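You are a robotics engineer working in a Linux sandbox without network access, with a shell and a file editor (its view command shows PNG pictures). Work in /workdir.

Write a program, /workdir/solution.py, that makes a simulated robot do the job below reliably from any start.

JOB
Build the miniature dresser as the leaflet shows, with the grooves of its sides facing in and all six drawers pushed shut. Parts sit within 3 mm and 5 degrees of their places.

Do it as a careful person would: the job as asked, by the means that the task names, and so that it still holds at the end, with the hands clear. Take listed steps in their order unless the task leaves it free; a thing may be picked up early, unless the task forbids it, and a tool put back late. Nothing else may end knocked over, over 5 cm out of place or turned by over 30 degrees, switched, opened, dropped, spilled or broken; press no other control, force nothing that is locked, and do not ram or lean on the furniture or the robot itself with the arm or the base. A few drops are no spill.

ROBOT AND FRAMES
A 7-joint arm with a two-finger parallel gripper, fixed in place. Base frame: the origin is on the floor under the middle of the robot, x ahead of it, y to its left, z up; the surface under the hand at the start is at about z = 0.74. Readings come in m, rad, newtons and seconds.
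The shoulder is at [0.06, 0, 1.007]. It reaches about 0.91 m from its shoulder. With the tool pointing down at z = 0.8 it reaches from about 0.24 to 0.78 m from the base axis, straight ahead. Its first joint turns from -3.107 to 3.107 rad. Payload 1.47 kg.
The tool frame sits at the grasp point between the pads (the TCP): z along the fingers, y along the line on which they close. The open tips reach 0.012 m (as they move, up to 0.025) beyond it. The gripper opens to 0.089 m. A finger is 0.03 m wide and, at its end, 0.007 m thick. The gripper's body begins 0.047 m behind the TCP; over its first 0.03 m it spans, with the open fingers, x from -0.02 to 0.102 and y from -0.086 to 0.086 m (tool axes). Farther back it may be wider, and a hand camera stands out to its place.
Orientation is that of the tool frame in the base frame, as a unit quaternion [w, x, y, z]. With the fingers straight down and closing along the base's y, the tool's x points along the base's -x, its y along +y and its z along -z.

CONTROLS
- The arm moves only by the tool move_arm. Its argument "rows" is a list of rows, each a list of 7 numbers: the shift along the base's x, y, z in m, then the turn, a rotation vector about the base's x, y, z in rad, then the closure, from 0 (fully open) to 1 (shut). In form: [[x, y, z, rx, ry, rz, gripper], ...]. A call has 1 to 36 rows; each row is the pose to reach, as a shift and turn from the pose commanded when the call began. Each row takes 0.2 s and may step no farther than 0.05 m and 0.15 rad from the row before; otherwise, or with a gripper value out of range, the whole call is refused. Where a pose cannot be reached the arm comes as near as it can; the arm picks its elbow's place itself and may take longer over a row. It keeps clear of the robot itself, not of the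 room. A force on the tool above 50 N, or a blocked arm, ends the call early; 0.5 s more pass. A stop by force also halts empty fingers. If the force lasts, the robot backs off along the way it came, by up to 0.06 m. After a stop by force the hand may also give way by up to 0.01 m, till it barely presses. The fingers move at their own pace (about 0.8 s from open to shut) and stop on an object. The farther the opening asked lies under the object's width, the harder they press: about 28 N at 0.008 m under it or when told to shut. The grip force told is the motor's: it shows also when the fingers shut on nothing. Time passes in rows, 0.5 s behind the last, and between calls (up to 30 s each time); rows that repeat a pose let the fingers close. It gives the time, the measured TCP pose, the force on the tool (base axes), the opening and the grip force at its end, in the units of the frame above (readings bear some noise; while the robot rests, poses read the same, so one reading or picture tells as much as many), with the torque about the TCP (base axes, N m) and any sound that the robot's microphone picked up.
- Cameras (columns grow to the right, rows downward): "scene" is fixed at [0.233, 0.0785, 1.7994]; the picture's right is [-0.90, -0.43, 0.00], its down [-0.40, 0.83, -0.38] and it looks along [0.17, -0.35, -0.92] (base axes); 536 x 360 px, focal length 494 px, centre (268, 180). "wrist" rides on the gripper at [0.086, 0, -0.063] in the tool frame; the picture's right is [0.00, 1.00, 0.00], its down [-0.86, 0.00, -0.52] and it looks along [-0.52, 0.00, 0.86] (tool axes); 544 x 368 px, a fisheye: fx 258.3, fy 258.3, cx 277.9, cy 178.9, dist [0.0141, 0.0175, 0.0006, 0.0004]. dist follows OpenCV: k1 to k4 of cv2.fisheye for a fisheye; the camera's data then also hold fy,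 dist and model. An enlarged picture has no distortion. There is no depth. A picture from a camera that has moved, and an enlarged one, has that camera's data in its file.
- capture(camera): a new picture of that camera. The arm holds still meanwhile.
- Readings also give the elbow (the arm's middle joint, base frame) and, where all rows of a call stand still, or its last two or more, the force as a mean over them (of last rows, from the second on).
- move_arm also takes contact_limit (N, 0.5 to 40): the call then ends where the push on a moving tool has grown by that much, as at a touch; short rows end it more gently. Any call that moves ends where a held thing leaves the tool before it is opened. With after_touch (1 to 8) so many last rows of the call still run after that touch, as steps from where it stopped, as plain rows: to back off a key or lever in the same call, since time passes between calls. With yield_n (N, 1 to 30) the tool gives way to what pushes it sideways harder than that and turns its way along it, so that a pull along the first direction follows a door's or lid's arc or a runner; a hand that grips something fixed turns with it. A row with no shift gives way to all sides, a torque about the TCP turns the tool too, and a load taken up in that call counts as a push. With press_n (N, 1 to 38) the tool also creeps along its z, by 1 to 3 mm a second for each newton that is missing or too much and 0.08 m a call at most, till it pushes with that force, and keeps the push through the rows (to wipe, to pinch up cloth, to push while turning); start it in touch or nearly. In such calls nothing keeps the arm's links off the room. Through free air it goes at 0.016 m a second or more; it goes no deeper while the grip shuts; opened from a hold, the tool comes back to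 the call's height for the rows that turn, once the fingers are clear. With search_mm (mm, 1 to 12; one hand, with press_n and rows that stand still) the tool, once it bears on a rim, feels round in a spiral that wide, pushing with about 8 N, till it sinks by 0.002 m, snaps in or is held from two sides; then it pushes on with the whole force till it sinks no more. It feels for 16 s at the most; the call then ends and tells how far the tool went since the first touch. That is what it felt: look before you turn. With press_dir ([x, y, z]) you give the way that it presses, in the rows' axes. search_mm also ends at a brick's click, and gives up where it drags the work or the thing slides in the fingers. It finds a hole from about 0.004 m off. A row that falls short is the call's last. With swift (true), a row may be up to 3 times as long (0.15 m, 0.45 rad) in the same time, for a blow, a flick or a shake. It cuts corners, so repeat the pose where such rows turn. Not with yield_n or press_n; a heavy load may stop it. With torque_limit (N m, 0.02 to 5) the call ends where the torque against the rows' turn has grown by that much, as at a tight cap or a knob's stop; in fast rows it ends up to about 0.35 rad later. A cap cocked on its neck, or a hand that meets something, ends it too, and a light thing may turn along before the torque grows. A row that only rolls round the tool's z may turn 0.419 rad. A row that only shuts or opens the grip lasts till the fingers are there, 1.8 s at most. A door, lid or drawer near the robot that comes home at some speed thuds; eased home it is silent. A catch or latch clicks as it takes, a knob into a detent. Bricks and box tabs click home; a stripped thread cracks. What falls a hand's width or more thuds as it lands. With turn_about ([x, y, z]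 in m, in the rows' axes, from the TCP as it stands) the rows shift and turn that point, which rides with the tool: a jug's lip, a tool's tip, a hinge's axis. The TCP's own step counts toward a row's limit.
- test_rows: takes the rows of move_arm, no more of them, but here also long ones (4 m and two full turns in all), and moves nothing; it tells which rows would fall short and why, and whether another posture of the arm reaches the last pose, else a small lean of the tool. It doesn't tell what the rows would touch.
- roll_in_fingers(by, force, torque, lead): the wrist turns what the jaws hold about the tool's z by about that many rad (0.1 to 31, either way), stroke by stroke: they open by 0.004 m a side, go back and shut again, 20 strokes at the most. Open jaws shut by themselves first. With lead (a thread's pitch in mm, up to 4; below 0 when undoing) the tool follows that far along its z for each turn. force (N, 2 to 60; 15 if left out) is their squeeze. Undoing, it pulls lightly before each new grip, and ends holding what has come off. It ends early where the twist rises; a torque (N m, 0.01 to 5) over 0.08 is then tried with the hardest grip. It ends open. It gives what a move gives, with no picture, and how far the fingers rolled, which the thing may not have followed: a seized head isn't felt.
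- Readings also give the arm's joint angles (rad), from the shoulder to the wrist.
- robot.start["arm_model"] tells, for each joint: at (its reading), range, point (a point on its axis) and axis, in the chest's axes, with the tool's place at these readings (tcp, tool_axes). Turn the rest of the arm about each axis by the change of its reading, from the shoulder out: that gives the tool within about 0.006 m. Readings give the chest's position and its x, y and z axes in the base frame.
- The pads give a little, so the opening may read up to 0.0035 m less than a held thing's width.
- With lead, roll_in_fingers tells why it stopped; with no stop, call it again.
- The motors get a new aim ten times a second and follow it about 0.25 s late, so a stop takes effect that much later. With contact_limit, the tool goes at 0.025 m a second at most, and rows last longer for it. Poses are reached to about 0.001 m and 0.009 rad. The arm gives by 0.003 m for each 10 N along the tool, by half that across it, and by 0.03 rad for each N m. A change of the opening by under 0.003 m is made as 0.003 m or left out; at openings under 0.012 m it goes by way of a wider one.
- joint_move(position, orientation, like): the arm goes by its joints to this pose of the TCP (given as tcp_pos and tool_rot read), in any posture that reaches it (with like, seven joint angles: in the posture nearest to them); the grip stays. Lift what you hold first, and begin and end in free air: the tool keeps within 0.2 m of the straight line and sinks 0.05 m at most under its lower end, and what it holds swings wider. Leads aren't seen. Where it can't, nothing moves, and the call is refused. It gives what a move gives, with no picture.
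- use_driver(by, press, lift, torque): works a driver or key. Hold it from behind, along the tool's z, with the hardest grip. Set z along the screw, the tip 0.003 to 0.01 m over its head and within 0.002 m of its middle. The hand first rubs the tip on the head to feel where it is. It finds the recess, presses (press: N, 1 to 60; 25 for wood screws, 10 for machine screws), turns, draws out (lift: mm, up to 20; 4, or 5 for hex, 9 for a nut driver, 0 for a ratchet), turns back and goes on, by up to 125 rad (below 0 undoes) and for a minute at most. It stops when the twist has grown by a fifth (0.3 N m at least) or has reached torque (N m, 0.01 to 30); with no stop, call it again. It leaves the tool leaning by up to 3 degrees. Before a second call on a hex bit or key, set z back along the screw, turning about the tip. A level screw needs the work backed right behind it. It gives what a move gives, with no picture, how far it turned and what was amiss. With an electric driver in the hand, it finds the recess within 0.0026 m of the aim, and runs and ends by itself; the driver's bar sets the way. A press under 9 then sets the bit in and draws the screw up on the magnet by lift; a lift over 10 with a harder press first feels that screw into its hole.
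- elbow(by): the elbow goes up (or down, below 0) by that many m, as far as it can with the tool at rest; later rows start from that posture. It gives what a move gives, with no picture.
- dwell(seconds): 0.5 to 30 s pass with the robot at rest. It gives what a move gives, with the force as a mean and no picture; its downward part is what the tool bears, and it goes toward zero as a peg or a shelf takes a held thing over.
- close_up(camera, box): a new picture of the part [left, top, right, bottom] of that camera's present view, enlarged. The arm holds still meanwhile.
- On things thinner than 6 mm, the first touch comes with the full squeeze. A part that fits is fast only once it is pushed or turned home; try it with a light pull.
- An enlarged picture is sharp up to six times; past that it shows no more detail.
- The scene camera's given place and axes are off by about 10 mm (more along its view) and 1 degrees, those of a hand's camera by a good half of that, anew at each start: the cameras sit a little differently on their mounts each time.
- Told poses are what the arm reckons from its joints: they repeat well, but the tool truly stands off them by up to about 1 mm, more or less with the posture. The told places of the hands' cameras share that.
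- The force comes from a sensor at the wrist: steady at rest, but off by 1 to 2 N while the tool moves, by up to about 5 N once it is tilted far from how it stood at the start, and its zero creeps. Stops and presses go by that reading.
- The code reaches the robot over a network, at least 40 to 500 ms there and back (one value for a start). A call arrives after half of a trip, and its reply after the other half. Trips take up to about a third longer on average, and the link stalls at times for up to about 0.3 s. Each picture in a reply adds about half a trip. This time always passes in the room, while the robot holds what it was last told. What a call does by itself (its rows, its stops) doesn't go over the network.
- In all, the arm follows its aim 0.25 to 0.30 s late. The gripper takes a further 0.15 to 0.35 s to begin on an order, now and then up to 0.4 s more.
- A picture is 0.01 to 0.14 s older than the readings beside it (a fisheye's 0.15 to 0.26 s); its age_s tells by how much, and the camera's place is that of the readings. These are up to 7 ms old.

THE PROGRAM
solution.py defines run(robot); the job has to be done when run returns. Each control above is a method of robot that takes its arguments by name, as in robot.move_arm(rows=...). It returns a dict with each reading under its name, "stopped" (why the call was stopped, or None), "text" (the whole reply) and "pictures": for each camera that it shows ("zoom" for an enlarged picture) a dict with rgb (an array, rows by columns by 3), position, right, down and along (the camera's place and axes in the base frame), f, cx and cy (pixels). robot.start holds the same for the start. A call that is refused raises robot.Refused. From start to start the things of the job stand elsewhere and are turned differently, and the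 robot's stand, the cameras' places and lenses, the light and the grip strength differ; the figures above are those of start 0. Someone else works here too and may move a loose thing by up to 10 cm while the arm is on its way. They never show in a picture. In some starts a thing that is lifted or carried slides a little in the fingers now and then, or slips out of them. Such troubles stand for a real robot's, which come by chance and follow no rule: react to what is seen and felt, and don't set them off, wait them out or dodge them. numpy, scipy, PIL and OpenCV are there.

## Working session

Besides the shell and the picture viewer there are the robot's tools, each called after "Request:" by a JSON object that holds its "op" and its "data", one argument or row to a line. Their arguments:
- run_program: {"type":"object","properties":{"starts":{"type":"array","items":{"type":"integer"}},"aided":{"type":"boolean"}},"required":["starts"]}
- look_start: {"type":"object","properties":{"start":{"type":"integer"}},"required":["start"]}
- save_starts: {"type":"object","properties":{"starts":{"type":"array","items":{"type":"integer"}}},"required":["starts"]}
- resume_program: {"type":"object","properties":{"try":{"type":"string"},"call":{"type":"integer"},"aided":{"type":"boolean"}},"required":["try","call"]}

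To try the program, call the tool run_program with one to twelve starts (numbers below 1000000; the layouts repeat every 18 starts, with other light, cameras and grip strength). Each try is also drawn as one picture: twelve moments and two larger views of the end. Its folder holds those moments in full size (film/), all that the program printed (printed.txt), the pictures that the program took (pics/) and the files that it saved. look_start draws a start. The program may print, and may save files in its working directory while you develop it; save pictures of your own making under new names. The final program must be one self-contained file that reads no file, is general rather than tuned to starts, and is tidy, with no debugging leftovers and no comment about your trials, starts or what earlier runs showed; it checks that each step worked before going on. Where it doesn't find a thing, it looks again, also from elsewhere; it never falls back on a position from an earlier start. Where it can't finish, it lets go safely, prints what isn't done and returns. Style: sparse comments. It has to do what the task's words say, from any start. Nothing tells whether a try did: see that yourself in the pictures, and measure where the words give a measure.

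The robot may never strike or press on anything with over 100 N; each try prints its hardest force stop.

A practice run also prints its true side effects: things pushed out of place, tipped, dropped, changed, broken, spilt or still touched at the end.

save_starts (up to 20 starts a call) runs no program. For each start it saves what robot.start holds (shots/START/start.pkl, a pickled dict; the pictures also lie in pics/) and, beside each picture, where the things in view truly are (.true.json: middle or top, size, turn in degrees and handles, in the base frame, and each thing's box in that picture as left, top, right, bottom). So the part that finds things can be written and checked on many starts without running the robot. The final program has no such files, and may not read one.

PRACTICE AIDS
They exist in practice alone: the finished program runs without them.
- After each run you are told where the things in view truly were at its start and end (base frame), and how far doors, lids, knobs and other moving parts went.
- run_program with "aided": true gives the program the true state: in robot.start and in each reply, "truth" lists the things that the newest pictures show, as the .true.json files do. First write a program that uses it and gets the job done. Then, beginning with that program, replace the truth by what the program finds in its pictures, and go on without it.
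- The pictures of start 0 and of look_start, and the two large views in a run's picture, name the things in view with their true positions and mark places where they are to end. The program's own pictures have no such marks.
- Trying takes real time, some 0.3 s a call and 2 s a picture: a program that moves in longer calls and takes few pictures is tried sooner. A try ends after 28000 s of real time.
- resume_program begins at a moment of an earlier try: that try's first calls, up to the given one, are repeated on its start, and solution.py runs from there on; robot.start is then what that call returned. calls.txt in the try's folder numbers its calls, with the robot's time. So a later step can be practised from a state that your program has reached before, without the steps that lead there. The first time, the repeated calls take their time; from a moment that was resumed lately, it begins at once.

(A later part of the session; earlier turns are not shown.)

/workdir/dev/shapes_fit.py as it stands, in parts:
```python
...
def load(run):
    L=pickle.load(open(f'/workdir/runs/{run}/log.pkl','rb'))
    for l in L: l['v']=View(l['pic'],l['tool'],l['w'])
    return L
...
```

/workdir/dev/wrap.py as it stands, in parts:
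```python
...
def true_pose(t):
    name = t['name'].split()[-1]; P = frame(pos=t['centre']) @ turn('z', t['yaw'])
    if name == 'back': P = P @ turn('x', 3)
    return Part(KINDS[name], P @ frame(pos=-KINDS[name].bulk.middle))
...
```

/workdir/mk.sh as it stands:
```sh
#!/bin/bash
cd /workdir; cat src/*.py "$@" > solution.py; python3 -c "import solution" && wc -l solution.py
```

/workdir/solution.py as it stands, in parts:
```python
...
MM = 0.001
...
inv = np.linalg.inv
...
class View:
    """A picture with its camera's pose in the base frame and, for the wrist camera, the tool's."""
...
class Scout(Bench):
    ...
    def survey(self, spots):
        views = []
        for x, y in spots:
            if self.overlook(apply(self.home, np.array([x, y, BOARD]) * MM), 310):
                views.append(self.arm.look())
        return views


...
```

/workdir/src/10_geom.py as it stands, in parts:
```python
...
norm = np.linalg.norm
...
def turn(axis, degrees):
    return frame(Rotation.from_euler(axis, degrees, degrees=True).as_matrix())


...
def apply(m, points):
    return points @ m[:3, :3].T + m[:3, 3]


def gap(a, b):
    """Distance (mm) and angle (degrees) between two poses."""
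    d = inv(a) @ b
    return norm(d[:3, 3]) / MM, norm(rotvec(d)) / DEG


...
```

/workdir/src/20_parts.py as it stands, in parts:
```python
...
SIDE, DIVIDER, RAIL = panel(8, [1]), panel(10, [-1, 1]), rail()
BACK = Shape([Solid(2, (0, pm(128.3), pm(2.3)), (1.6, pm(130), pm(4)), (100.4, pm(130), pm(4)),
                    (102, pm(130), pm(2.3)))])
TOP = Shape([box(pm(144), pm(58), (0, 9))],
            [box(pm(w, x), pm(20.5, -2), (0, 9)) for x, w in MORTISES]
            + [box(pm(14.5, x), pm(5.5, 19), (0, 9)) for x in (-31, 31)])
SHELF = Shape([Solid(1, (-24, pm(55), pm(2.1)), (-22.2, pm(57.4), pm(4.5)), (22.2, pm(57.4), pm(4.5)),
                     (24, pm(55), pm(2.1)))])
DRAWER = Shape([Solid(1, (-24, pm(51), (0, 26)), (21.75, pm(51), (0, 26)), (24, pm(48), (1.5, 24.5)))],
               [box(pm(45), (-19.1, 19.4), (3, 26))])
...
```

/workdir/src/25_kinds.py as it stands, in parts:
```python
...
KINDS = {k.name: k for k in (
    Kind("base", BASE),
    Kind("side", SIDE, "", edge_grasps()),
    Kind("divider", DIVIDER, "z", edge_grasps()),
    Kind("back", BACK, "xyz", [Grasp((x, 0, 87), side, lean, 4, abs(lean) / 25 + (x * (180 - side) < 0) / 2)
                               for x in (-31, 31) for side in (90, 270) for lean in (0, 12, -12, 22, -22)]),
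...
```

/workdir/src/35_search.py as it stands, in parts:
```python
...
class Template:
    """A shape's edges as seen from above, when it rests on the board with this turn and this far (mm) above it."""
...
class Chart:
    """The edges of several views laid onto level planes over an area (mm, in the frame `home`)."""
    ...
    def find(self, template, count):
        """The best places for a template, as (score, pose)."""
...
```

```bash
cd /workdir && cat src/60_scout.py src/70_job.py dev/wrap.py
```

```text
class Scout(Bench):
    """Finds the base and the loose parts."""

    def find_base(self):
        arm, template = self.arm, Template(BASE, np.eye(4))
        room = shift(z=WORKTOP - TABLE)
        self.floor = min(275, (arm.pose[2, 3] - room[2, 3]) / MM - 45)
        start, joints = arm.pose, arm.joints
        views = [View(self.robot.start["pictures"]["scene"]), arm.view(self.robot.start["pictures"]["wrist"])]
        for angle in (35, -35, 70, -70, 110, -110, 0):
            guesses = [g for v in views for g in Chart([v], room, ((-300, 860), (-860, 860)), 4).find(template, 2)]
            for score, pose in sorted(guesses, key=lambda g: -g[0])[:3]:
                self.base.pose = pose
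                if score > 0.3 and self.overlook(pose[:3, 3], 420) and self.confirm_base(template):
                    self.floor = 105
                    return
            shoulder = frame(pos=arm.chain.shoulder)
            self.visit([shoulder @ turn("z", angle) @ inv(shoulder) @ start])
            views = [View(self.robot.capture(camera="scene")["pictures"]["scene"]), arm.look()]
        raise Trouble("the dresser's base wasn't found")

    def confirm_base(self, template):
        view = self.arm.look_at(self.base.corners, 50)
        pose = Chart([view], self.home, ((-160, 160), (-160, 160))).find(template, 1)[0][1]
        fits = [self.measure(Part(self.base.kind, pose @ turn("z", angle)), [view], (2, 2, 5, 0.5, 0.5, 1.5))
                for angle in (0, 180)]
        best = max(fits, key=lambda f: f.support)
        if best.support > 0.7:
            self.base.pose = level(best.pose)
        return best.support > 0.7

    def survey(self, spots):
        views = []
        for x, y in spots:
            if self.overlook(apply(self.home, np.array([x, y, BOARD]) * MM), 310):
                views.append(self.arm.look())
        return views


# ---------------------------------------------------------------- the job

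class Pick:
    """A way to take a part: its pose (of those that look alike), the grasp, and the room at each finger."""

    def __init__(self, part, pose, grasp, room, cost):
        self.part, self.pose, self.grasp, self.room, self.cost = part, pose, grasp, room, cost
        self.tool, self.joints = pose @ grasp.pose, None


def tight(clearance):
    return max(0.0, 5 - clearance) ** 2 / 8


class Builder(Scout):
    STANDOFF = 60

    # ------------------------------------------------------------ choosing a grasp

    def strain(self, poses):
        """A posture that carries the tool through these poses, with its cost; None if there is none."""
        best = None
        for first in self.arm.chain.postures(poses[0]):
            path = [first] + [self.arm.chain.solve(pose, first) for pose in poses[1:]]
            if all(q is not None and np.abs(q - first).max() < 1.2 for q in path):
                cost = max(abs(q[2]) + 2 * max(0, 0.9 - q[3]) + 2 * max(0, abs(q[6]) - 2.7) for q in path)
                if best is None or cost < best[1]:
                    best = first, cost
        return best

    def way_in(self, slot, grasp):
        """Posture and cost for fitting a part that is held like this; None if it can't be done."""
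        cloud, last = self.cloud(), self.home @ slot.at(slot.left) @ grasp.pose
        first = self.home @ slot.at(slot.stroke + 8, slot.aside) @ grasp.pose
        shut, wide = Hand.at(grasp.width), Hand.at(grasp.width + 8)
        clear = min(self.clearance(shut, last, cloud), self.clearance(shut, first, cloud),
                    *(self.clearance(wide, last @ shift(z=-back), cloud) for back in (0, 15, 35)))
        found = self.strain([first, last, shift(z=25) @ first]) if clear > 0.5 else None
        return found and (found[0], found[1] + tight(clear))

    def picks(self, part, grasps):
        """The ways to take this part with a clear hand, whether in reach or not."""
        cloud, others = self.cloud(), self.cloud(part)
        for same, grasp in itertools.product(part.kind.same, grasps):
            pose = part.pose @ same
            tool = pose @ grasp.pose
            if tool[2, 2] > -0.6:
                continue
            clear, room = max((min(self.clearance(Hand.at(grasp.width + 2 * room), tool @ shift(z=-back), cloud)
                                   for back in (0, 25)), room) for room in (9, 7, 5, 3.5))
            clear = min(clear, self.clearance(Hand.at(grasp.width), tool, others))
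            if clear > 1.5:
                eye = (tool @ shift(z=-self.STANDOFF) @ CAMERA)[:3, 3]
                yield Pick(part, pose, grasp, room, grasp.cost + tight(clear) + 2 * self.hidden(part, eye))

    def hidden(self, part, eye):
        points = apply(part.pose, part.kind.shape.skin[::7])
        hidden = np.zeros(len(points), bool)
        for other in self.parts:
            if other is not part and norm(other.centre - part.centre) < 0.2:
                back = inv(other.pose)
                hidden |= other.kind.shape.hides(apply(back, eye), apply(back, points))
        return hidden.mean()

    def choose(self, picks, extra=lambda pick: 0.0):
        best = None
        for pick in sorted(picks, key=lambda p: p.cost):
            if best and pick.cost >= best.cost:
                break
            more = extra(pick)
            found = more is not None and self.strain([pick.tool @ shift(z=-self.STANDOFF), pick.tool,
                                                      shift(z=25) @ pick.tool])
            if found:
                pick.joints, pick.cost = found[0], pick.cost + more + found[1]
                best = pick if best is None or pick.cost < best.cost else best
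        return best

    def plan(self, slot, parts):
        ways = {}

        def fitting(pick):
            if pick.grasp not in ways:
                ways[pick.grasp] = self.way_in(slot, pick.grasp)
            return ways[pick.grasp] and ways[pick.grasp][1]

        return self.choose([pick for part in parts for pick in self.picks(part, slot.kind.grasps)], fitting)

    # ------------------------------------------------------------ taking

    def sight(self, part, sigma):
        fit = self.measure(part, [self.arm.look_at(part.corners, 3 * sigma[0] + 2)], sigma)
        if fit.support < 0.5:
            raise Trouble(f"the {part.kind.name} isn't where it was")
        part.pose = fit.pose

    def take(self, pick):
        arm, part, grasp = self.arm, pick.part, pick.grasp
        part.pose = pick.pose
        self.travel(pick.tool @ shift(z=-self.STANDOFF), pick.joints)
        arm.grip(grasp.width + 2 * pick.room)
        self.sight(part, (3, 3, 1, 1.5, 1.5, 3))
        tool = part.pose @ grasp.pose
        if not arm.move((tool @ shift(z=-45), 10), (tool, 5), touch=6):
            raise Trouble(f"the fingers met something on the way to the {part.kind.name}")
        arm.grip(max(0.0, grasp.width - 9))
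        if not -4 < arm.opening - grasp.width < 2:
            raise Trouble(f"the {part.kind.name} isn't in the fingers as it should be")
        self.held, self.hold = part, inv(arm.pose) @ part.pose
        arm.go(shift(z=25) @ arm.aim, 5)

    def check_hold(self, view, sigma=(2, 0.4, 2, 0.6, 3, 1)):
        part = self.held
        part.pose = view.tool @ self.hold
        fit = self.fit([part], [view], view.tool @ shift(z=12), sigma)
        if fit.support < 0.5:
            raise Trouble(f"the {part.kind.name} isn't seen in the fingers")
        part.pose = fit.motion @ part.pose
        self.hold = inv(view.tool) @ part.pose

    # ------------------------------------------------------------ fitting

    def put(self, slot, out, aside=0.0):
        return self.place @ slot.at(out, aside) @ inv(self.hold)

    def align(self, slot):
        part = self.held
        view = self.arm.look_at(apply(self.arm.pose @ self.hold, part.kind.shape.corners), 14)
        self.check_hold(view)
        fit = self.fit(self.built, [view], self.home @ slot.at(slot.stroke / 2), (0.8, 0.8, 0.5, 0.1, 0.1, 0.2))
        self.place = fit.motion @ self.home if fit.support > 0.45 else self.home

    def install(self, slot, grasp):
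        arm, part = self.arm, self.held
        self.check_hold(arm.look_at(apply(arm.pose @ self.hold, part.kind.shape.corners), 10))
        self.place = self.home
        self.travel(self.put(slot, slot.stroke + 8, slot.aside), self.way_in(slot, grasp)[0])
        self.align(slot)
        arm.go(self.put(slot, slot.stroke + 3), 3)
        self.align(slot)
        arm.go(self.put(slot, slot.stroke + 2), 3)
        self.push_in(slot)
        part.pose, part.slot, self.held = arm.pose @ self.hold, slot, None
        arm.grip(grasp.width + 8)
        if slot.left:
            self.shut(part, grasp)
        else:
            arm.go(arm.aim @ shift(z=-self.STANDOFF), 8)
        part.pose = self.home @ slot.seat
        self.measure(part, [arm.look_at(part.corners, 10)], (1.5, 1.5, 1.5, 1.5, 1.5, 1))

    def push_in(self, slot):
        arm = self.arm
        for out in np.r_[slot.stroke - 2, slot.stroke - 5, slot.left + 2, slot.left - (0 if slot.left else 1.5)]:
            if not arm.move((self.put(slot, out), 1.0 if not slot.left or out > 40 else 2.5), touch=8):
                break
        print("   ended", (inv(slot.seat) @ inv(self.place) @ arm.pose @ self.hold)[:3, 3] / MM, arm.force, arm.stopped)

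    def shut(self, part, grasp):
        arm, slot = self.arm, part.slot
        opening, lean = (22, 15) if part.kind.name == "drawer" else (22, 10)
        height = 11 if part.kind.name == "drawer" else -4
        def pusher(out):
            return (self.place @ slot.at(out) @ shift(0, -24, height) @ DOWN @ turn("y", -lean)
                    @ shift(15, 0, -tip(opening)))
        arm.go(shift(*(self.home[:3, :3] @ [0, -27, 0])) @ arm.aim, 8)
        arm.grip(opening)
        arm.go(pusher(slot.left + 4), 5)
        arm.move((pusher(3), 2.5), (pusher(-1), 1), touch=6)
        print("   pushed", (inv(pusher(0)) @ arm.pose)[:3, 3] / MM, arm.force, arm.stopped)
        arm.go(shift(*(self.home[:3, :3] @ [0, -25, 30])) @ arm.aim, 10)

    def build(self):
        for slot in SLOTS:
            if any(p.slot is slot for p in self.parts):
                continue
            print("==", slot.name)
            pick = self.plan(slot, [p for p in self.parts if p.kind is slot.kind and not p.slot])
            if not pick:
                print("no pick")
                continue
            self.take(pick)
            self.install(slot, pick.grasp)


# ---- development only
import time, pickle, os, traceback
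np.set_printoptions(precision=2, suppress=True, linewidth=170)
RESUME = None
class Spy:
    def __init__(self, robot):
        self.r, self.start, self.Refused, self.n, self.truth = robot, robot.start, robot.Refused, 0, robot.start.get('truth')
        self.verbose, self.pics = True, 0
    def __getattr__(self, name):
        f = getattr(self.r, name)
        def call(**k):
            r = f(**k); self.n += 1
            if r.get('truth') is not None and r.get('pictures'): self.truth = r['truth']
            if r.get('pictures'):
                self.pics += 1
                for p in r['pictures'].values(): p['index'] = self.pics
            if self.verbose and 'tcp_pos' in r and name != 'dwell':
                print(f"  [{self.n}] {name} rows={len(k.get('rows', []))} lim={k.get('contact_limit')} t={r['clock']:.1f} p={np.array(r['tcp_pos'])*1000} F={np.array(r['wrist_force'])} w={r['gripper_width']*1000:.1f} q={np.array(r['joint angles'])} {r['stopped'] or ''}")
                extra = [l for l in r['text'].splitlines() if l.split(':')[0] not in r]
                if extra: print('      ', extra)
            return r
        return call
SPY = [None]; COUNT = [0]
def overlay(fit, tag):
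    ims = {}
    for (view, shape, seen, covers), t in zip(fit.sights, getattr(fit, 'traces', [])):
        im = ims.setdefault(id(view), np.ascontiguousarray(view.rgb[..., ::-1]))
        for p in view.pixels(apply(seen(fit.d), t.points)):
            cv2.circle(im, tuple(np.int32(p * 16)), 14, (0, 255, 0), -1, cv2.LINE_AA, 4)
    for k, im in enumerate(ims.values()):
        cv2.putText(im, f'{tag} {fit.support:.2f}', (4, 530), 0, 0.6, (0, 255, 255), 2)
        cv2.imwrite(f'fit_{COUNT[0]:03d}_{k}.jpg', im, [1, 85])
_fit = Bench.fit
def fit_logged(self, parts, views, pivot, sigma, search=True):
    t0 = time.process_time(); f = _fit(self, parts, views, pivot, sigma, search); COUNT[0] += 1
    tag = parts[0].kind.name + ('+' if len(parts) > 1 else '') + (' held' if parts[0] is self.held else '')
    print(f"  fit {COUNT[0]} @{SPY[0].n} {tag}: d={f.d[:3]/MM}{f.d[3:]/DEG} err={f.error[:3]/MM}{f.error[3:]/DEG} sup={f.support:.2f} n={f.count} {time.process_time()-t0:.2f}s")
    overlay(f, tag)
    FITS[COUNT[0]] = dict(world=world(self), parts=[([self.base] + self.parts).index(p) if p in [self.base] + self.parts else (p.kind.name, p.pose) for p in parts],
                          views=[(v.index, v.tool, v.opening, v.pose) for v in views], pivot=pivot, sigma=sigma, search=search, d=f.d)
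    return f
FITS = {}
def world(b):
    return dict(home=b.home, mount=b.arm.mount, hold=b.hold, held=b.parts.index(b.held) if b.held else None,
                parts=[(p.kind.name, p.pose, SLOTS.index(p.slot) if p.slot else None) for p in b.parts], closure=b.arm.closure, aim=b.arm.aim)
def restore(b, w):
    b.base.pose, b.arm.mount, b.hold, b.parts = w['home'], w['mount'], w['hold'], []
    for name, pose, slot in w['parts']:
        b.parts.append(Part(KINDS[name], pose)); b.parts[-1].slot = None if slot is None else SLOTS[slot]
    b.held = None if w['held'] is None else b.parts[w['held']]
    b.arm.closure, b.arm.aim = w['closure'], w['aim']
_vi = View.__init__
def view_init(self, picture, *a, **k):
    _vi(self, picture, *a, **k); self.index = picture.get('index', 0)
View.__init__ = view_init
_rp = Arm.repose
def repose_logged(self, joints):
    print('   planned', joints, 'off', np.abs(joints - self.joints).max().round(2)); _rp(self, joints)
Arm.repose = repose_logged
_plan = Builder.plan; MARKS = {}
def plan_logged(self, slot, parts):
    if SPY[0]: MARKS[SPY[0].n] = world(self); print('  mark', SPY[0].n)
    return _plan(self, slot, parts)
Builder.plan = plan_logged
Bench.fit = fit_logged
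def true_pose(t):
    name = t['name'].split()[-1]; P = frame(pos=t['centre']) @ turn('z', t['yaw'])
    if name == 'back': P = P @ turn('x', 3)
    return Part(KINDS[name], P @ frame(pos=-KINDS[name].bulk.middle))
def from_truth(b, truth):
    for t in truth:
        p = true_pose(t)
        if all(norm(p.centre - q.centre) > 0.02 for q in b.parts): b.parts.append(p)
def base_from_truth(truth):
    for name, off in (('dresser top', (175, 155)), ('gallery rail', (335, 137)), ('dresser divider', (215, 52))):
        for t in truth:
            if t['name'] == name: return frame(pos=(*t['centre'][:2], 0.769)) @ turn('z', t['yaw']) @ shift(*off)
def run(robot):
    spy = SPY[0] = Spy(robot)
    if RESUME: spy.start = {**spy.start, **spy.dwell(seconds=0.5)}; spy.start['pictures'] = spy.capture(camera='wrist')['pictures']
    b = Builder(spy)
    try:
      if RESUME: restore(b, pickle.loads(RESUME))
      else:
        b.base.pose = base_from_truth(spy.truth); from_truth(b, spy.truth)
        f = b.calibrate(); print('calib', f.d[:3]/MM, f.d[3:6]/DEG, f.d[6:9]/MM, f.d[9:12]/DEG, f.support, f.error[6:9]/MM, f.error[9:12]/DEG, f.d[12:].reshape(-1,6)*1000, b.home[:3,3]*1000, rotvec(b.home)/DEG); overlay(f, 'cal')
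      b.build()
    except Exception: print(traceback.format_exc())
    pickle.dump(dict(fits=FITS, marks=MARKS), open('log.pkl', 'wb'))
```

```bash
cd /workdir && ls runs runs/013_start18 runs/013_start18/pics; for s in 18 20 21 22 26 31; do echo == $s; grep -v '^  \[' runs/013_start$s/printed.txt | grep -v planned | cut -c1-260 | head -30; done; cat tmp/e.py; cat tmp/mont.py; cat tmp/fb.py
```

```text
runs:
002_start1
003_start0
004_start13
005_start13
006_start14
007_start13
008_start3
009_start3
010_start3
011_start3
012_start3
013_start18
013_start20
013_start21
013_start22
013_start26
013_start31

runs/013_start18:
calls.txt
film
film.png
fit_001_0.jpg
fit_002_0.jpg
fit_003_0.jpg
fit_004_0.jpg
fit_005_0.jpg
fit_006_0.jpg
fit_007_0.jpg
pics
printed.txt
solution.py
survey.pkl

runs/013_start18/pics:
000_scene.json
000_scene.png
000_wrist.json
000_wrist.png
005_zoom.json
005_zoom.png
009_zoom.json
009_zoom.png
015_zoom.json
015_zoom.png
020_zoom.json
020_zoom.png
024_zoom.json
024_zoom.png
029_zoom.json
029_zoom.png
034_zoom.json
034_zoom.png
038_zoom.json
038_zoom.png
043_zoom.json
043_zoom.png
048_zoom.json
048_zoom.png
053_zoom.json
053_zoom.png
056_zoom.json
056_zoom.png
060_zoom.json
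060_zoom.png
064_zoom.json
064_zoom.png
069_zoom.json
069_zoom.png
072_zoom.json
072_zoom.png
== 18
  fit 1 @4 base: d=[ 0.11 -0.87  7.11][-0.02 -0.04 -0.1 ] err=[0.1 0.1 0.6][0.47 0.43 0.1 ] sup=0.86 n=396 0.07s
  fit 2 @4 base: d=[ 0.12 -0.91  6.98][ 0.01 -0.03  0.  ] err=[0.11 0.14 0.67][0.49 0.45 0.16] sup=0.48 n=396 0.06s
base [ 0.44 -0.3   0.78] [  -0.     -0.   -135.04] [ 0.44 -0.3   0.77]
  fit 3 @7 base: d=[-1.43 -0.81  0.42][ 0.07 -0.1  -0.07] err=[0.09 0.09 0.27][0.6  0.37 0.08] sup=0.87 n=416 0.10s
  fit 4 @12 base: d=[ 1.09 -6.31 -0.15][-0.28  0.32  0.03] err=[0.08 0.09 0.27][0.59 0.37 0.07] sup=0.85 n=415 0.10s
  fit 5 @16 base: d=[-3.42 -0.9  -0.37][ 0.08  0.15 -0.03] err=[0.1  0.1  0.35][0.32 0.32 0.1 ] sup=0.84 n=487 0.11s
  fit 6 @19 base: d=[0.55 3.96 0.12][ 0.34  0.22 -0.05] err=[0.1  0.1  0.34][0.32 0.31 0.09] sup=0.83 n=493 0.10s
  fit 7 @23 base: d=[-1.95 -1.36 -0.12][-0.23  0.31  0.02] err=[0.09 0.09 0.27][0.59 0.39 0.08] sup=0.83 n=418 0.12s
calib [-2.93  2.48  7.37] [-0.21 -0.12 -0.1 ] 0.8417506457121684 [ 437.94 -295.54  768.49] [   0.06    0.01 -135.1 ]
== 20
  fit 1 @4 base: d=[-1.72 -0.03  6.44][ 0.04  0.25 -0.25] err=[0.1  0.1  0.61][0.48 0.44 0.1 ] sup=0.89 n=405 0.09s
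  fit 2 @4 base: d=[-1.73 -0.14  6.14][-0.    0.25 -0.22] err=[0.11 0.12 0.64][0.49 0.45 0.13] sup=0.55 n=405 0.06s
base [0.47 0.2  0.78] [ -0.    -0.   -90.25] [0.47 0.2  0.77]
  fit 3 @9 base: d=[-2.03  2.83  0.66][-0.52 -0.06 -0.06] err=[0.09 0.08 0.28][0.6  0.37 0.08] sup=0.85 n=418 0.10s
  fit 4 @15 base: d=[ 3.69 -2.81  0.12][-0.03  0.61  0.07] err=[0.09 0.09 0.27][0.57 0.38 0.09] sup=0.81 n=406 0.10s
  fit 5 @19 base: d=[-0.62 -5.19 -0.26][0.14 0.31 0.01] err=[0.08 0.08 0.27][0.6  0.37 0.07] sup=0.89 n=418 0.10s
  fit 6 @23 base: d=[-4.38 -1.04 -0.45][ 0.71 -0.27  0.2 ] err=[0.09 0.12 0.36][0.35 0.34 0.11] sup=0.81 n=475 0.10s
  fit 7 @26 base: d=[-0.78  3.59  0.13][-0.14 -0.34  0.17] err=[0.1  0.11 0.36][0.35 0.31 0.09] sup=0.78 n=494 0.10s
calib [-2.53  4.7   7.16] [ 0.53 -0.18  0.27] 0.8228447698856429 [467.64 201.04 768.49] [  0.06   0.03 -90.25]
== 21
  fit 1 @3 base: d=[-0.65  0.77 -4.74][-0.11  0.11  0.27] err=[0.12 0.11 0.72][0.48 0.44 0.12] sup=0.86 n=327 0.09s
  fit 2 @3 base: d=[-0.33 -6.28 -4.47][0.03 0.06 0.26] err=[0.13 0.14 0.78][0.49 0.46 0.17] sup=0.58 n=327 0.06s
base [0.26 0.54 0.76] [  0.     0.   -44.68] [0.26 0.54 0.77]
  fit 3 @8 base: d=[2.04 2.83 0.1 ][-0.01 -0.39  0.03] err=[0.08 0.08 0.26][0.6  0.36 0.07] sup=0.87 n=422 0.10s
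  fit 4 @14 base: d=[-1.28 -2.65 -0.06][-0.13  0.4  -0.  ] err=[0.08 0.09 0.26][0.59 0.37 0.07] sup=0.83 n=425 0.10s
  fit 5 @18 base: d=[-0.38 -1.42 -0.36][0.2  0.06 0.09] err=[0.11 0.1  0.35][0.32 0.32 0.1 ] sup=0.86 n=486 0.11s
  fit 6 @22 base: d=[-1.44  0.79  0.18][ 0.12 -0.09  0.02] err=[0.1  0.1  0.35][0.32 0.31 0.1 ] sup=0.83 n=488 0.11s
  fit 7 @26 base: d=[-0.84  0.92 -0.05][-0.13 -0.17 -0.  ] err=[0.09 0.09 0.27][0.6  0.39 0.08] sup=0.83 n=425 0.10s
calib [ 2.21  1.42 -4.14] [ 0.01 -0.25  0.14] 0.8414856257133013 [259.41 542.91 768.81] [  0.     0.02 -44.74]
== 22
  fit 1 @4 base: d=[ 0.01 -0.71 10.8 ][-0.07 -0.1  -1.72] err=[0.1  0.1  0.57][0.47 0.42 0.1 ] sup=0.83 n=413 0.07s
  fit 2 @4 base: d=[ 0.04 -0.93 10.37][ 0.04 -0.12 -1.72] err=[0.11 0.14 0.64][0.49 0.43 0.16] sup=0.46 n=412 0.06s
base [0.47 0.1  0.78] [  0.     0.   -89.52] [0.47 0.1  0.77]
  fit 3 @9 base: d=[-3.58 -2.3   0.25][-0.    0.01  0.05] err=[0.08 0.08 0.27][0.59 0.36 0.07] sup=0.89 n=415 0.12s
  fit 4 @15 base: d=[ 3.8  -2.18 -0.03][-0.32 -0.02 -0.05] err=[0.08 0.09 0.27][0.59 0.37 0.08] sup=0.83 n=416 0.12s
  fit 5 @19 base: d=[-1.7   0.41 -0.19][-0.31 -0.04 -0.05] err=[0.1  0.1  0.34][0.32 0.31 0.09] sup=0.87 n=489 0.12s
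  fit 6 @23 base: d=[0.99 1.92 0.03][ 0.16  0.35 -0.07] err=[0.1  0.1  0.34][0.31 0.31 0.09] sup=0.88 n=489 0.14s
calib [-3.76  0.3  10.26] [-0.27  0.14 -0.09] 0.868776831084061 [468.    99.59 769.24] [ -0.     0.   -89.53]
== 26
  fit 1 @4 base: d=[-0.44  0.56 -7.75][-0.08 -0.02  0.05] err=[0.12 0.11 0.73][0.48 0.45 0.12] sup=0.85 n=339 0.07s
  fit 2 @4 base: d=[-0.71 -6.5  -7.55][ 0.04 -0.03  0.03] err=[0.12 0.14 0.79][0.49 0.46 0.18] sup=0.57 n=339 0.07s
base [0.44 0.51 0.76] [  0.   0. -45.] [0.44 0.51 0.77]
  fit 3 @9 base: d=[-6.97 -8.98  0.78][-0.34  0.26  0.05] err=[0.08 0.09 0.27][0.61 0.37 0.07] sup=0.88 n=413 0.10s
  fit 4 @15 base: d=[ 3.07 10.04 -0.12][ 0.02 -0.28  0.02] err=[0.08 0.09 0.27][0.59 0.39 0.08] sup=0.82 n=414 0.11s
  fit 5 @19 base: d=[6.32 1.32 0.57][-0.22 -0.61  0.08] err=[0.12 0.12 0.39][0.36 0.33 0.1 ] sup=0.80 n=483 0.10s
  fit 6 @23 base: d=[-0.81 -6.47  0.47][-0.55  0.28  0.05] err=[0.1  0.12 0.36][0.33 0.32 0.11] sup=0.80 n=484 0.10s
  fit 7 @27 base: d=[ 3.53 -0.25 -0.72][-0.66 -0.18 -0.07] err=[0.09 0.09 0.27][0.61 0.39 0.08] sup=0.84 n=425 0.10s
calib [ 2.94 -4.4  -5.43] [0.26 0.55 0.1 ] 0.8252359692782674 [437.37 507.43 768.27] [ -0.02   0.02 -44.92]
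== 31
  fit 1 @4 base: d=[-0.48  0.76  1.16][-0.13  0.1   0.06] err=[0.1  0.1  0.64][0.48 0.43 0.11] sup=0.79 n=423 0.07s
  fit 2 @4 base: d=[-0.46 -6.28  1.41][0.06 0.09 0.04] err=[0.1  0.12 0.68][0.49 0.44 0.15] sup=0.55 n=423 0.06s
base [0.47 0.05 0.77] [  0.     0.   -89.94] [0.47 0.05 0.77]
  fit 3 @8 base: d=[-1.63 -0.85 -0.26][-0.02 -0.   -0.04] err=[0.09 0.09 0.27][0.6  0.38 0.08] sup=0.87 n=413 0.11s
  fit 4 @14 base: d=[ 2.29 -1.8   0.23][-0.25  0.25  0.  ] err=[0.08 0.09 0.27][0.59 0.37 0.08] sup=0.80 n=419 0.11s
  fit 5 @18 base: d=[-0.08 -1.54 -0.06][-0.16  0.04 -0.02] err=[0.11 0.1  0.35][0.32 0.32 0.1 ] sup=0.84 n=490 0.14s
  fit 6 @22 base: d=[-1.15  0.34  0.22][-0.01  0.32 -0.04] err=[0.1  0.1  0.35][0.32 0.32 0.1 ] sup=0.82 n=486 0.12s
calib [0.65 0.42 1.06] [-0.19  0.02  0.01] 0.8259064392928773 [466.96  50.93 769.3 ] [  0.02   0.04 -90.06]
def run(robot):
    spy = SPY[0] = Spy(robot); b = Builder(spy); truth=list(spy.truth)
    b.find_base(); print('base', b.home[:3,3], rotvec(b.home)/DEG, base_from_truth(truth)[:3,3])
    f = b.calibrate(); print('calib', f.d[6:9]/MM, f.d[9:12]/DEG, f.support, b.home[:3,3]*1000, rotvec(b.home)/DEG)
    xs=np.linspace(-340,400,5)
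    views=b.survey([(x,5) for x in xs]+[(x,-150) for x in xs[::-1]])
    pickle.dump(dict(home=b.home,views=views and [(v.index,v.tool,v.opening,v.pose) for v in views],truth=truth),open('survey.pkl','wb'))
import sys, cv2, numpy as np
out=sys.argv[1]; cols=int(sys.argv[2]); sc=float(sys.argv[3]); fs=sys.argv[4:]
ims=[]
for f in fs:
    im=cv2.imread(f); im=cv2.resize(im,None,fx=sc,fy=sc,interpolation=cv2.INTER_CUBIC if sc>1 else cv2.INTER_AREA)
    cv2.putText(im,f.split('/')[-1],(5,16),0,0.5,(0,255,255),1); ims.append(im)
h=max(i.shape[0] for i in ims); w=max(i.shape[1] for i in ims)
rows=(len(ims)+cols-1)//cols
m=np.zeros((rows*h,cols*w,3),np.uint8)
for k,im in enumerate(ims): m[k//cols*h:k//cols*h+im.shape[0],k%cols*w:k%cols*w+im.shape[1]]=im
cv2.imwrite(out,m)
import sys,pickle,json,time
sys.path.insert(0,'/workdir')
from solution import *
T=Template(BASE,np.eye(4)); print(len(T.points),set(T.layer))
for i in range(18):
    st=pickle.load(open(f'/workdir/shots/{i}/start.pkl','rb'))
    truth=sum((json.load(open(f'/workdir/shots/{i}/pics/000_{c}.true.json'))['things'] for c in ('scene','wrist')),[])
    D=base_from_truth(truth)
    class R: start=st
    arm=Arm(R); out=[]
    for v in (View(st['pictures']['scene']),arm.view(st['pictures']['wrist'])):
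        t=time.time(); c=Chart([v],shift(z=769),((-250,850),(-850,850)),4); f=c.find(T,3)
        out.append(' '.join(f'{s:.2f}:{norm(p[:3,3]-D[:3,3])/MM:4.0f}/{gap(p,D)[1]:3.0f}' for s,p in f)+f' {time.time()-t:.1f}s')
    print(i,' | '.join(out))
```

View /workdir/start0/pics/000_scene.png

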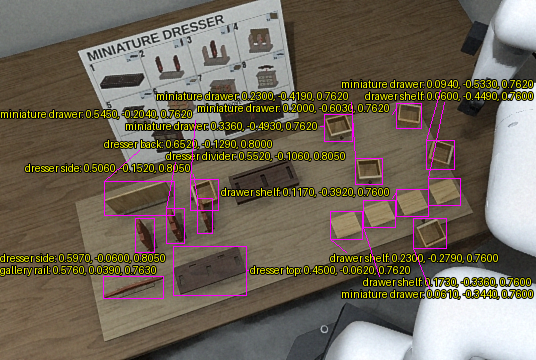

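```bash
cd /workdir && cd runs/013_start18/pics && python3 ../../../tmp/mont.py ../../../tmp/m.jpg 5 0.6 $(ls *_zoom.png | tail -10)
```

```text
(no output)
```

View /workdir/tmp/m.jpg

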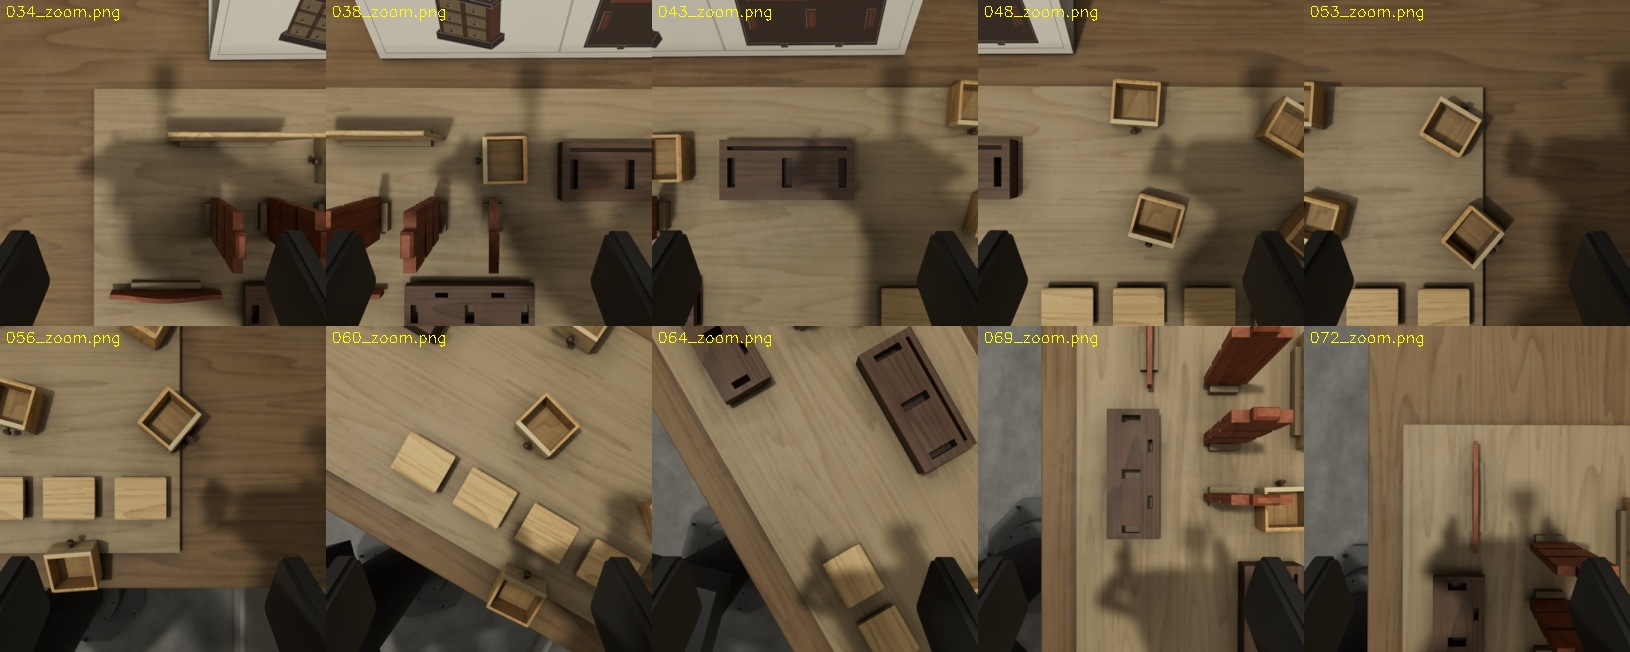

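```bash
cd /workdir && ./mk.sh dev/wrap.py && cat > dev/load.py <<'EOF'
import sys,pickle,json,time,glob
sys.path.insert(0,'/workdir')
from solution import *
import solution
from PIL import Image
def pics(run):
    out=[]
    for f in sorted(glob.glob(f'/workdir/runs/{run}/pics/*.png')):
        if '/000_' in f or f.count('.')>1: continue
        d=json.load(open(f[:-4]+'.json')); d['rgb']=np.array(Image.open(f).convert('RGB')); d['file']=f; out.append(d)
    return out
def views(run, items):
    P=pics(run); vs=[]
    for index,tool,opening,pose in items:
        v=View(P[index-1],tool,opening); v.pose=pose; v.file=P[index-1]['file']; vs.append(v)
    return vs
def bench(start, cls=None):
    class R: pass
    R.start=pickle.load(open(f'/workdir/shots/{start%18}/start.pkl','rb'))
    return (cls or Builder)(R)
EOF
cat runs/013_start18/pics/034_zoom.json; echo; python3 - <<'EOF'
import sys; sys.path.insert(0,'/workdir/dev')
from load import *
S=pickle.load(open('/workdir/runs/013_start18/survey.pkl','rb'))
for t in S['truth']:
    p=true_pose(t); print(t['name'], (inv(S['home'])@p.pose)[:3,3]/MM, t['yaw'], t['size'])
EOF
```

```text
1191 solution.py
{"position": [0.6832, -0.0603, 1.059], "right": [-0.7066, -0.7076, -0.0027], "down": [-0.7076, 0.7066, 0.0009], "along": [0.0012, 0.0025, -1.0], "f": 429.1, "cx": 274.0, "cy": 274.0, "age_s": 0.209}
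dresser side [-149.52  -53.63   -7.3 ] -135.0 [0.008, 0.048, 0.113]
dresser divider [-214.58  -53.74   -7.35] -135.0 [0.01, 0.048, 0.113]
dresser side [-278.92  -54.56   -7.39] 45.0 [0.008, 0.048, 0.113]
dresser back [-269.17   35.8   -19.63] -135.0 [0.13, 0.004, 0.102]
dresser top [-173.38 -156.91  -11.09] -135.0 [0.144, 0.058, 0.009]
gallery rail [-333.93 -139.51  -12.22] -135.0 [0.124, 0.005, 0.029]
drawer shelf [ 135.62 -158.5    -8.36] -135.0 [0.057, 0.048, 0.004]
drawer shelf [ 216.23 -158.36   -8.3 ] -135.0 [0.057, 0.048, 0.004]
drawer shelf [ 295.43 -158.22   -8.24] -135.0 [0.057, 0.048, 0.004]
drawer shelf [ 376.04 -158.09   -8.18] -135.0 [0.057, 0.048, 0.004]
miniature drawer [211.88  71.89 -19.34] -139.0 [0.051, 0.056, 0.026]
miniature drawer [ 301.58 -235.74  -21.22] 50.0 [0.051, 0.056, 0.026]
miniature drawer [383.6   46.35 -19.21] 15.0 [0.051, 0.056, 0.026]
miniature drawer [-136.43   10.8   -19.6 ] 136.0 [0.051, 0.056, 0.026]
miniature drawer [235.48 -55.47 -19.3 ] -150.0 [0.051, 0.056, 0.026]
miniature drawer [408.19 -72.02 -19.17] -85.0 [0.051, 0.056, 0.026]
```

```bash
cd /workdir && cat > tmp/det.py <<'EOF'
import sys; sys.path.insert(0,'/workdir/dev')
from load import *
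T={'side':(Template(SIDE,np.eye(4)),6),'back':(Template(BACK,turn('x',3)),3),'top':(Template(TOP,np.eye(4),9),3),'rail':(Template(RAIL,np.eye(4)),3),'shelf':(Template(SHELF,np.eye(4),9),8),'drawer':(Template(DRAWER,np.eye(4)),10)}
for s in map(int,sys.argv[1:]):
    run=f'013_start{s}'; S=pickle.load(open(f'/workdir/runs/{run}/survey.pkl','rb')); vs=views(run,S['views'])
    truth=[true_pose(t) for t in S['truth']]
    t0=time.time(); c=Chart(vs,S['home'],((-500,530),(-310,170)),2.5); print('==',s,len(vs),len(truth))
    for name,(t,n) in T.items():
        out=[]
        for sc,p in c.find(t,n):
            ce=apply(p,KINDS[name].shape.middle); q=min(truth,key=lambda q:norm(q.centre-ce)); d=norm(q.centre-ce)/MM
            out.append(f'{sc:.2f}:{q.kind.name[:3]}{d:.0f}'+(f'/{gap(p,q.pose)[1]:.0f}' if d<10 else ''))
        print(name,' '.join(out),f'{time.time()-t0:.1f}s')
EOF
python3 tmp/det.py 18 20 21 22 26 31
```

```text
== 18 10 16
side 0.29:she60 0.28:bac7/90 0.28:dra65 0.28:bac23 0.26:sid1/180 0.26:rai42 1.3s
back 0.40:bac2/0 0.37:dra54 0.37:bac50 1.5s
top 0.43:top3/0 0.31:dra137 0.23:she39 2.2s
rail 0.50:bac38 0.43:bac47 0.43:bac45 2.5s
shelf 0.43:she2/0 0.41:dra5/0 0.41:dra3/2 0.41:she1/180 0.40:dra4/177 0.40:she1/174 0.39:she1/180 0.38:dra5/179 2.6s
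drawer 0.50:dra2/0 0.46:dra2/178 0.46:dra1/3 0.46:dra2/2 0.42:dra2/1 0.33:dra2/5 0.24:she9/90 0.23:she10 0.23:she6/90 0.23:she11 2.8s
== 20 10 16
side 0.25:bac13 0.25:dra80 0.24:bac37 0.24:bac41 0.24:dra112 0.24:sid155 1.2s
back 0.37:bac2/0 0.32:dra50 0.31:dra41 1.5s
top 0.35:top2/0 0.27:dra150 0.25:dra101 2.2s
rail 0.39:bac37 0.37:rai2/0 0.37:bac47 2.4s
shelf 0.44:dra3/3 0.41:dra3/1 0.39:dra1/178 0.39:she2/180 0.38:she2/6 0.37:she2/6 0.35:dra3/177 0.35:she1/0 2.6s
drawer 0.50:dra3/3 0.46:dra2/1 0.43:dra1/178 0.42:dra1/3 0.37:dra1/2 0.37:dra2/88 0.25:dra136 0.24:bac190 0.23:she2/0 0.22:she3/0 2.8s
== 21 10 16
side 0.31:sid1/180 0.29:she59 0.28:bac13 0.28:div2/0 0.27:bac39 0.27:she80 1.2s
back 0.52:she63 0.47:bac2/0 0.40:dra56 1.5s
top 0.46:top0/0 0.34:dra134 0.21:she38 2.2s
rail 0.45:bac37 0.44:rai2/180 0.44:she50 2.5s
shelf 0.43:she0/0 0.41:she1/0 0.41:she1/174 0.40:dra3/180 0.40:dra4/0 0.38:she1/0 0.38:dra5/179 0.37:dra3/1 2.6s
drawer 0.52:dra2/1 0.51:dra2/0 0.49:dra1/3 0.49:dra2/1 0.46:dra0/1 0.37:dra2/0 0.24:dra77 0.24:she7/90 0.23:she8/0 0.22:she39 2.8s
== 22 10 16
side 0.28:bac24 0.27:bac40 0.27:bac8/100 0.26:sid3/180 0.25:she62 0.25:dra95 1.2s
back 0.47:she66 0.44:she79 0.43:dra104 1.5s
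top 0.37:top2/0 0.29:sid163 0.21:dra189 2.2s
rail 0.43:bac37 0.42:rai2/180 0.38:dra76 2.4s
shelf 0.39:dra6/5 0.39:dra3/1 0.39:she2/174 0.38:she2/180 0.38:she2/6 0.38:she2/174 0.36:dra3/179 0.35:dra4/178 2.6s
drawer 0.45:dra2/1 0.43:dra1/1 0.42:dra2/1 0.41:dra2/179 0.41:dra1/2 0.37:dra5/1 0.26:dra45 0.23:she3/180 0.21:she10/90 0.21:sid136 2.8s
== 26 10 16
side 0.34:sid1/180 0.28:div1/0 0.27:rai44 0.27:dra83 0.26:bac29 0.26:bac7/99 1.2s
back 0.51:she67 0.50:bac1/0 0.43:she80 1.5s
top 0.46:top1/0 0.35:dra141 0.24:she37 2.2s
rail 0.47:rai0/180 0.46:she51 0.45:she69 2.4s
shelf 0.47:she1/0 0.45:she1/0 0.44:she2/180 0.44:she1/0 0.42:dra3/0 0.42:dra4/179 0.41:dra3/0 0.41:dra10/92 2.6s
drawer 0.50:dra1/178 0.50:dra2/0 0.49:dra2/180 0.46:dra2/2 0.46:dra2/0 0.45:dra2/1 0.27:she9/90 0.24:she9/90 0.23:she55 0.23:she2/0 2.8s
== 31 10 16
side 0.29:bac14 0.27:bac41 0.27:bac37 0.26:bac11 0.23:sid1/180 0.23:she62 1.2s
back 0.44:bac1/0 0.37:dra51 0.37:dra65 1.5s
top 0.40:top1/0 0.32:dra149 0.25:dra102 2.2s
rail 0.51:bac37 0.44:bac41 0.43:bac45 2.4s
shelf 0.43:she1/0 0.43:dra3/178 0.42:dra3/180 0.41:she1/0 0.41:she1/6 0.39:dra5/3 0.39:dra4/180 0.37:she1/0 2.6s
drawer 0.53:dra1/0 0.50:dra1/178 0.48:dra3/0 0.48:dra0/1 0.48:dra2/0 0.46:dra1/3 0.26:sid209 0.26:she3/0 0.25:dra119 0.24:she5/0 2.8s
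```

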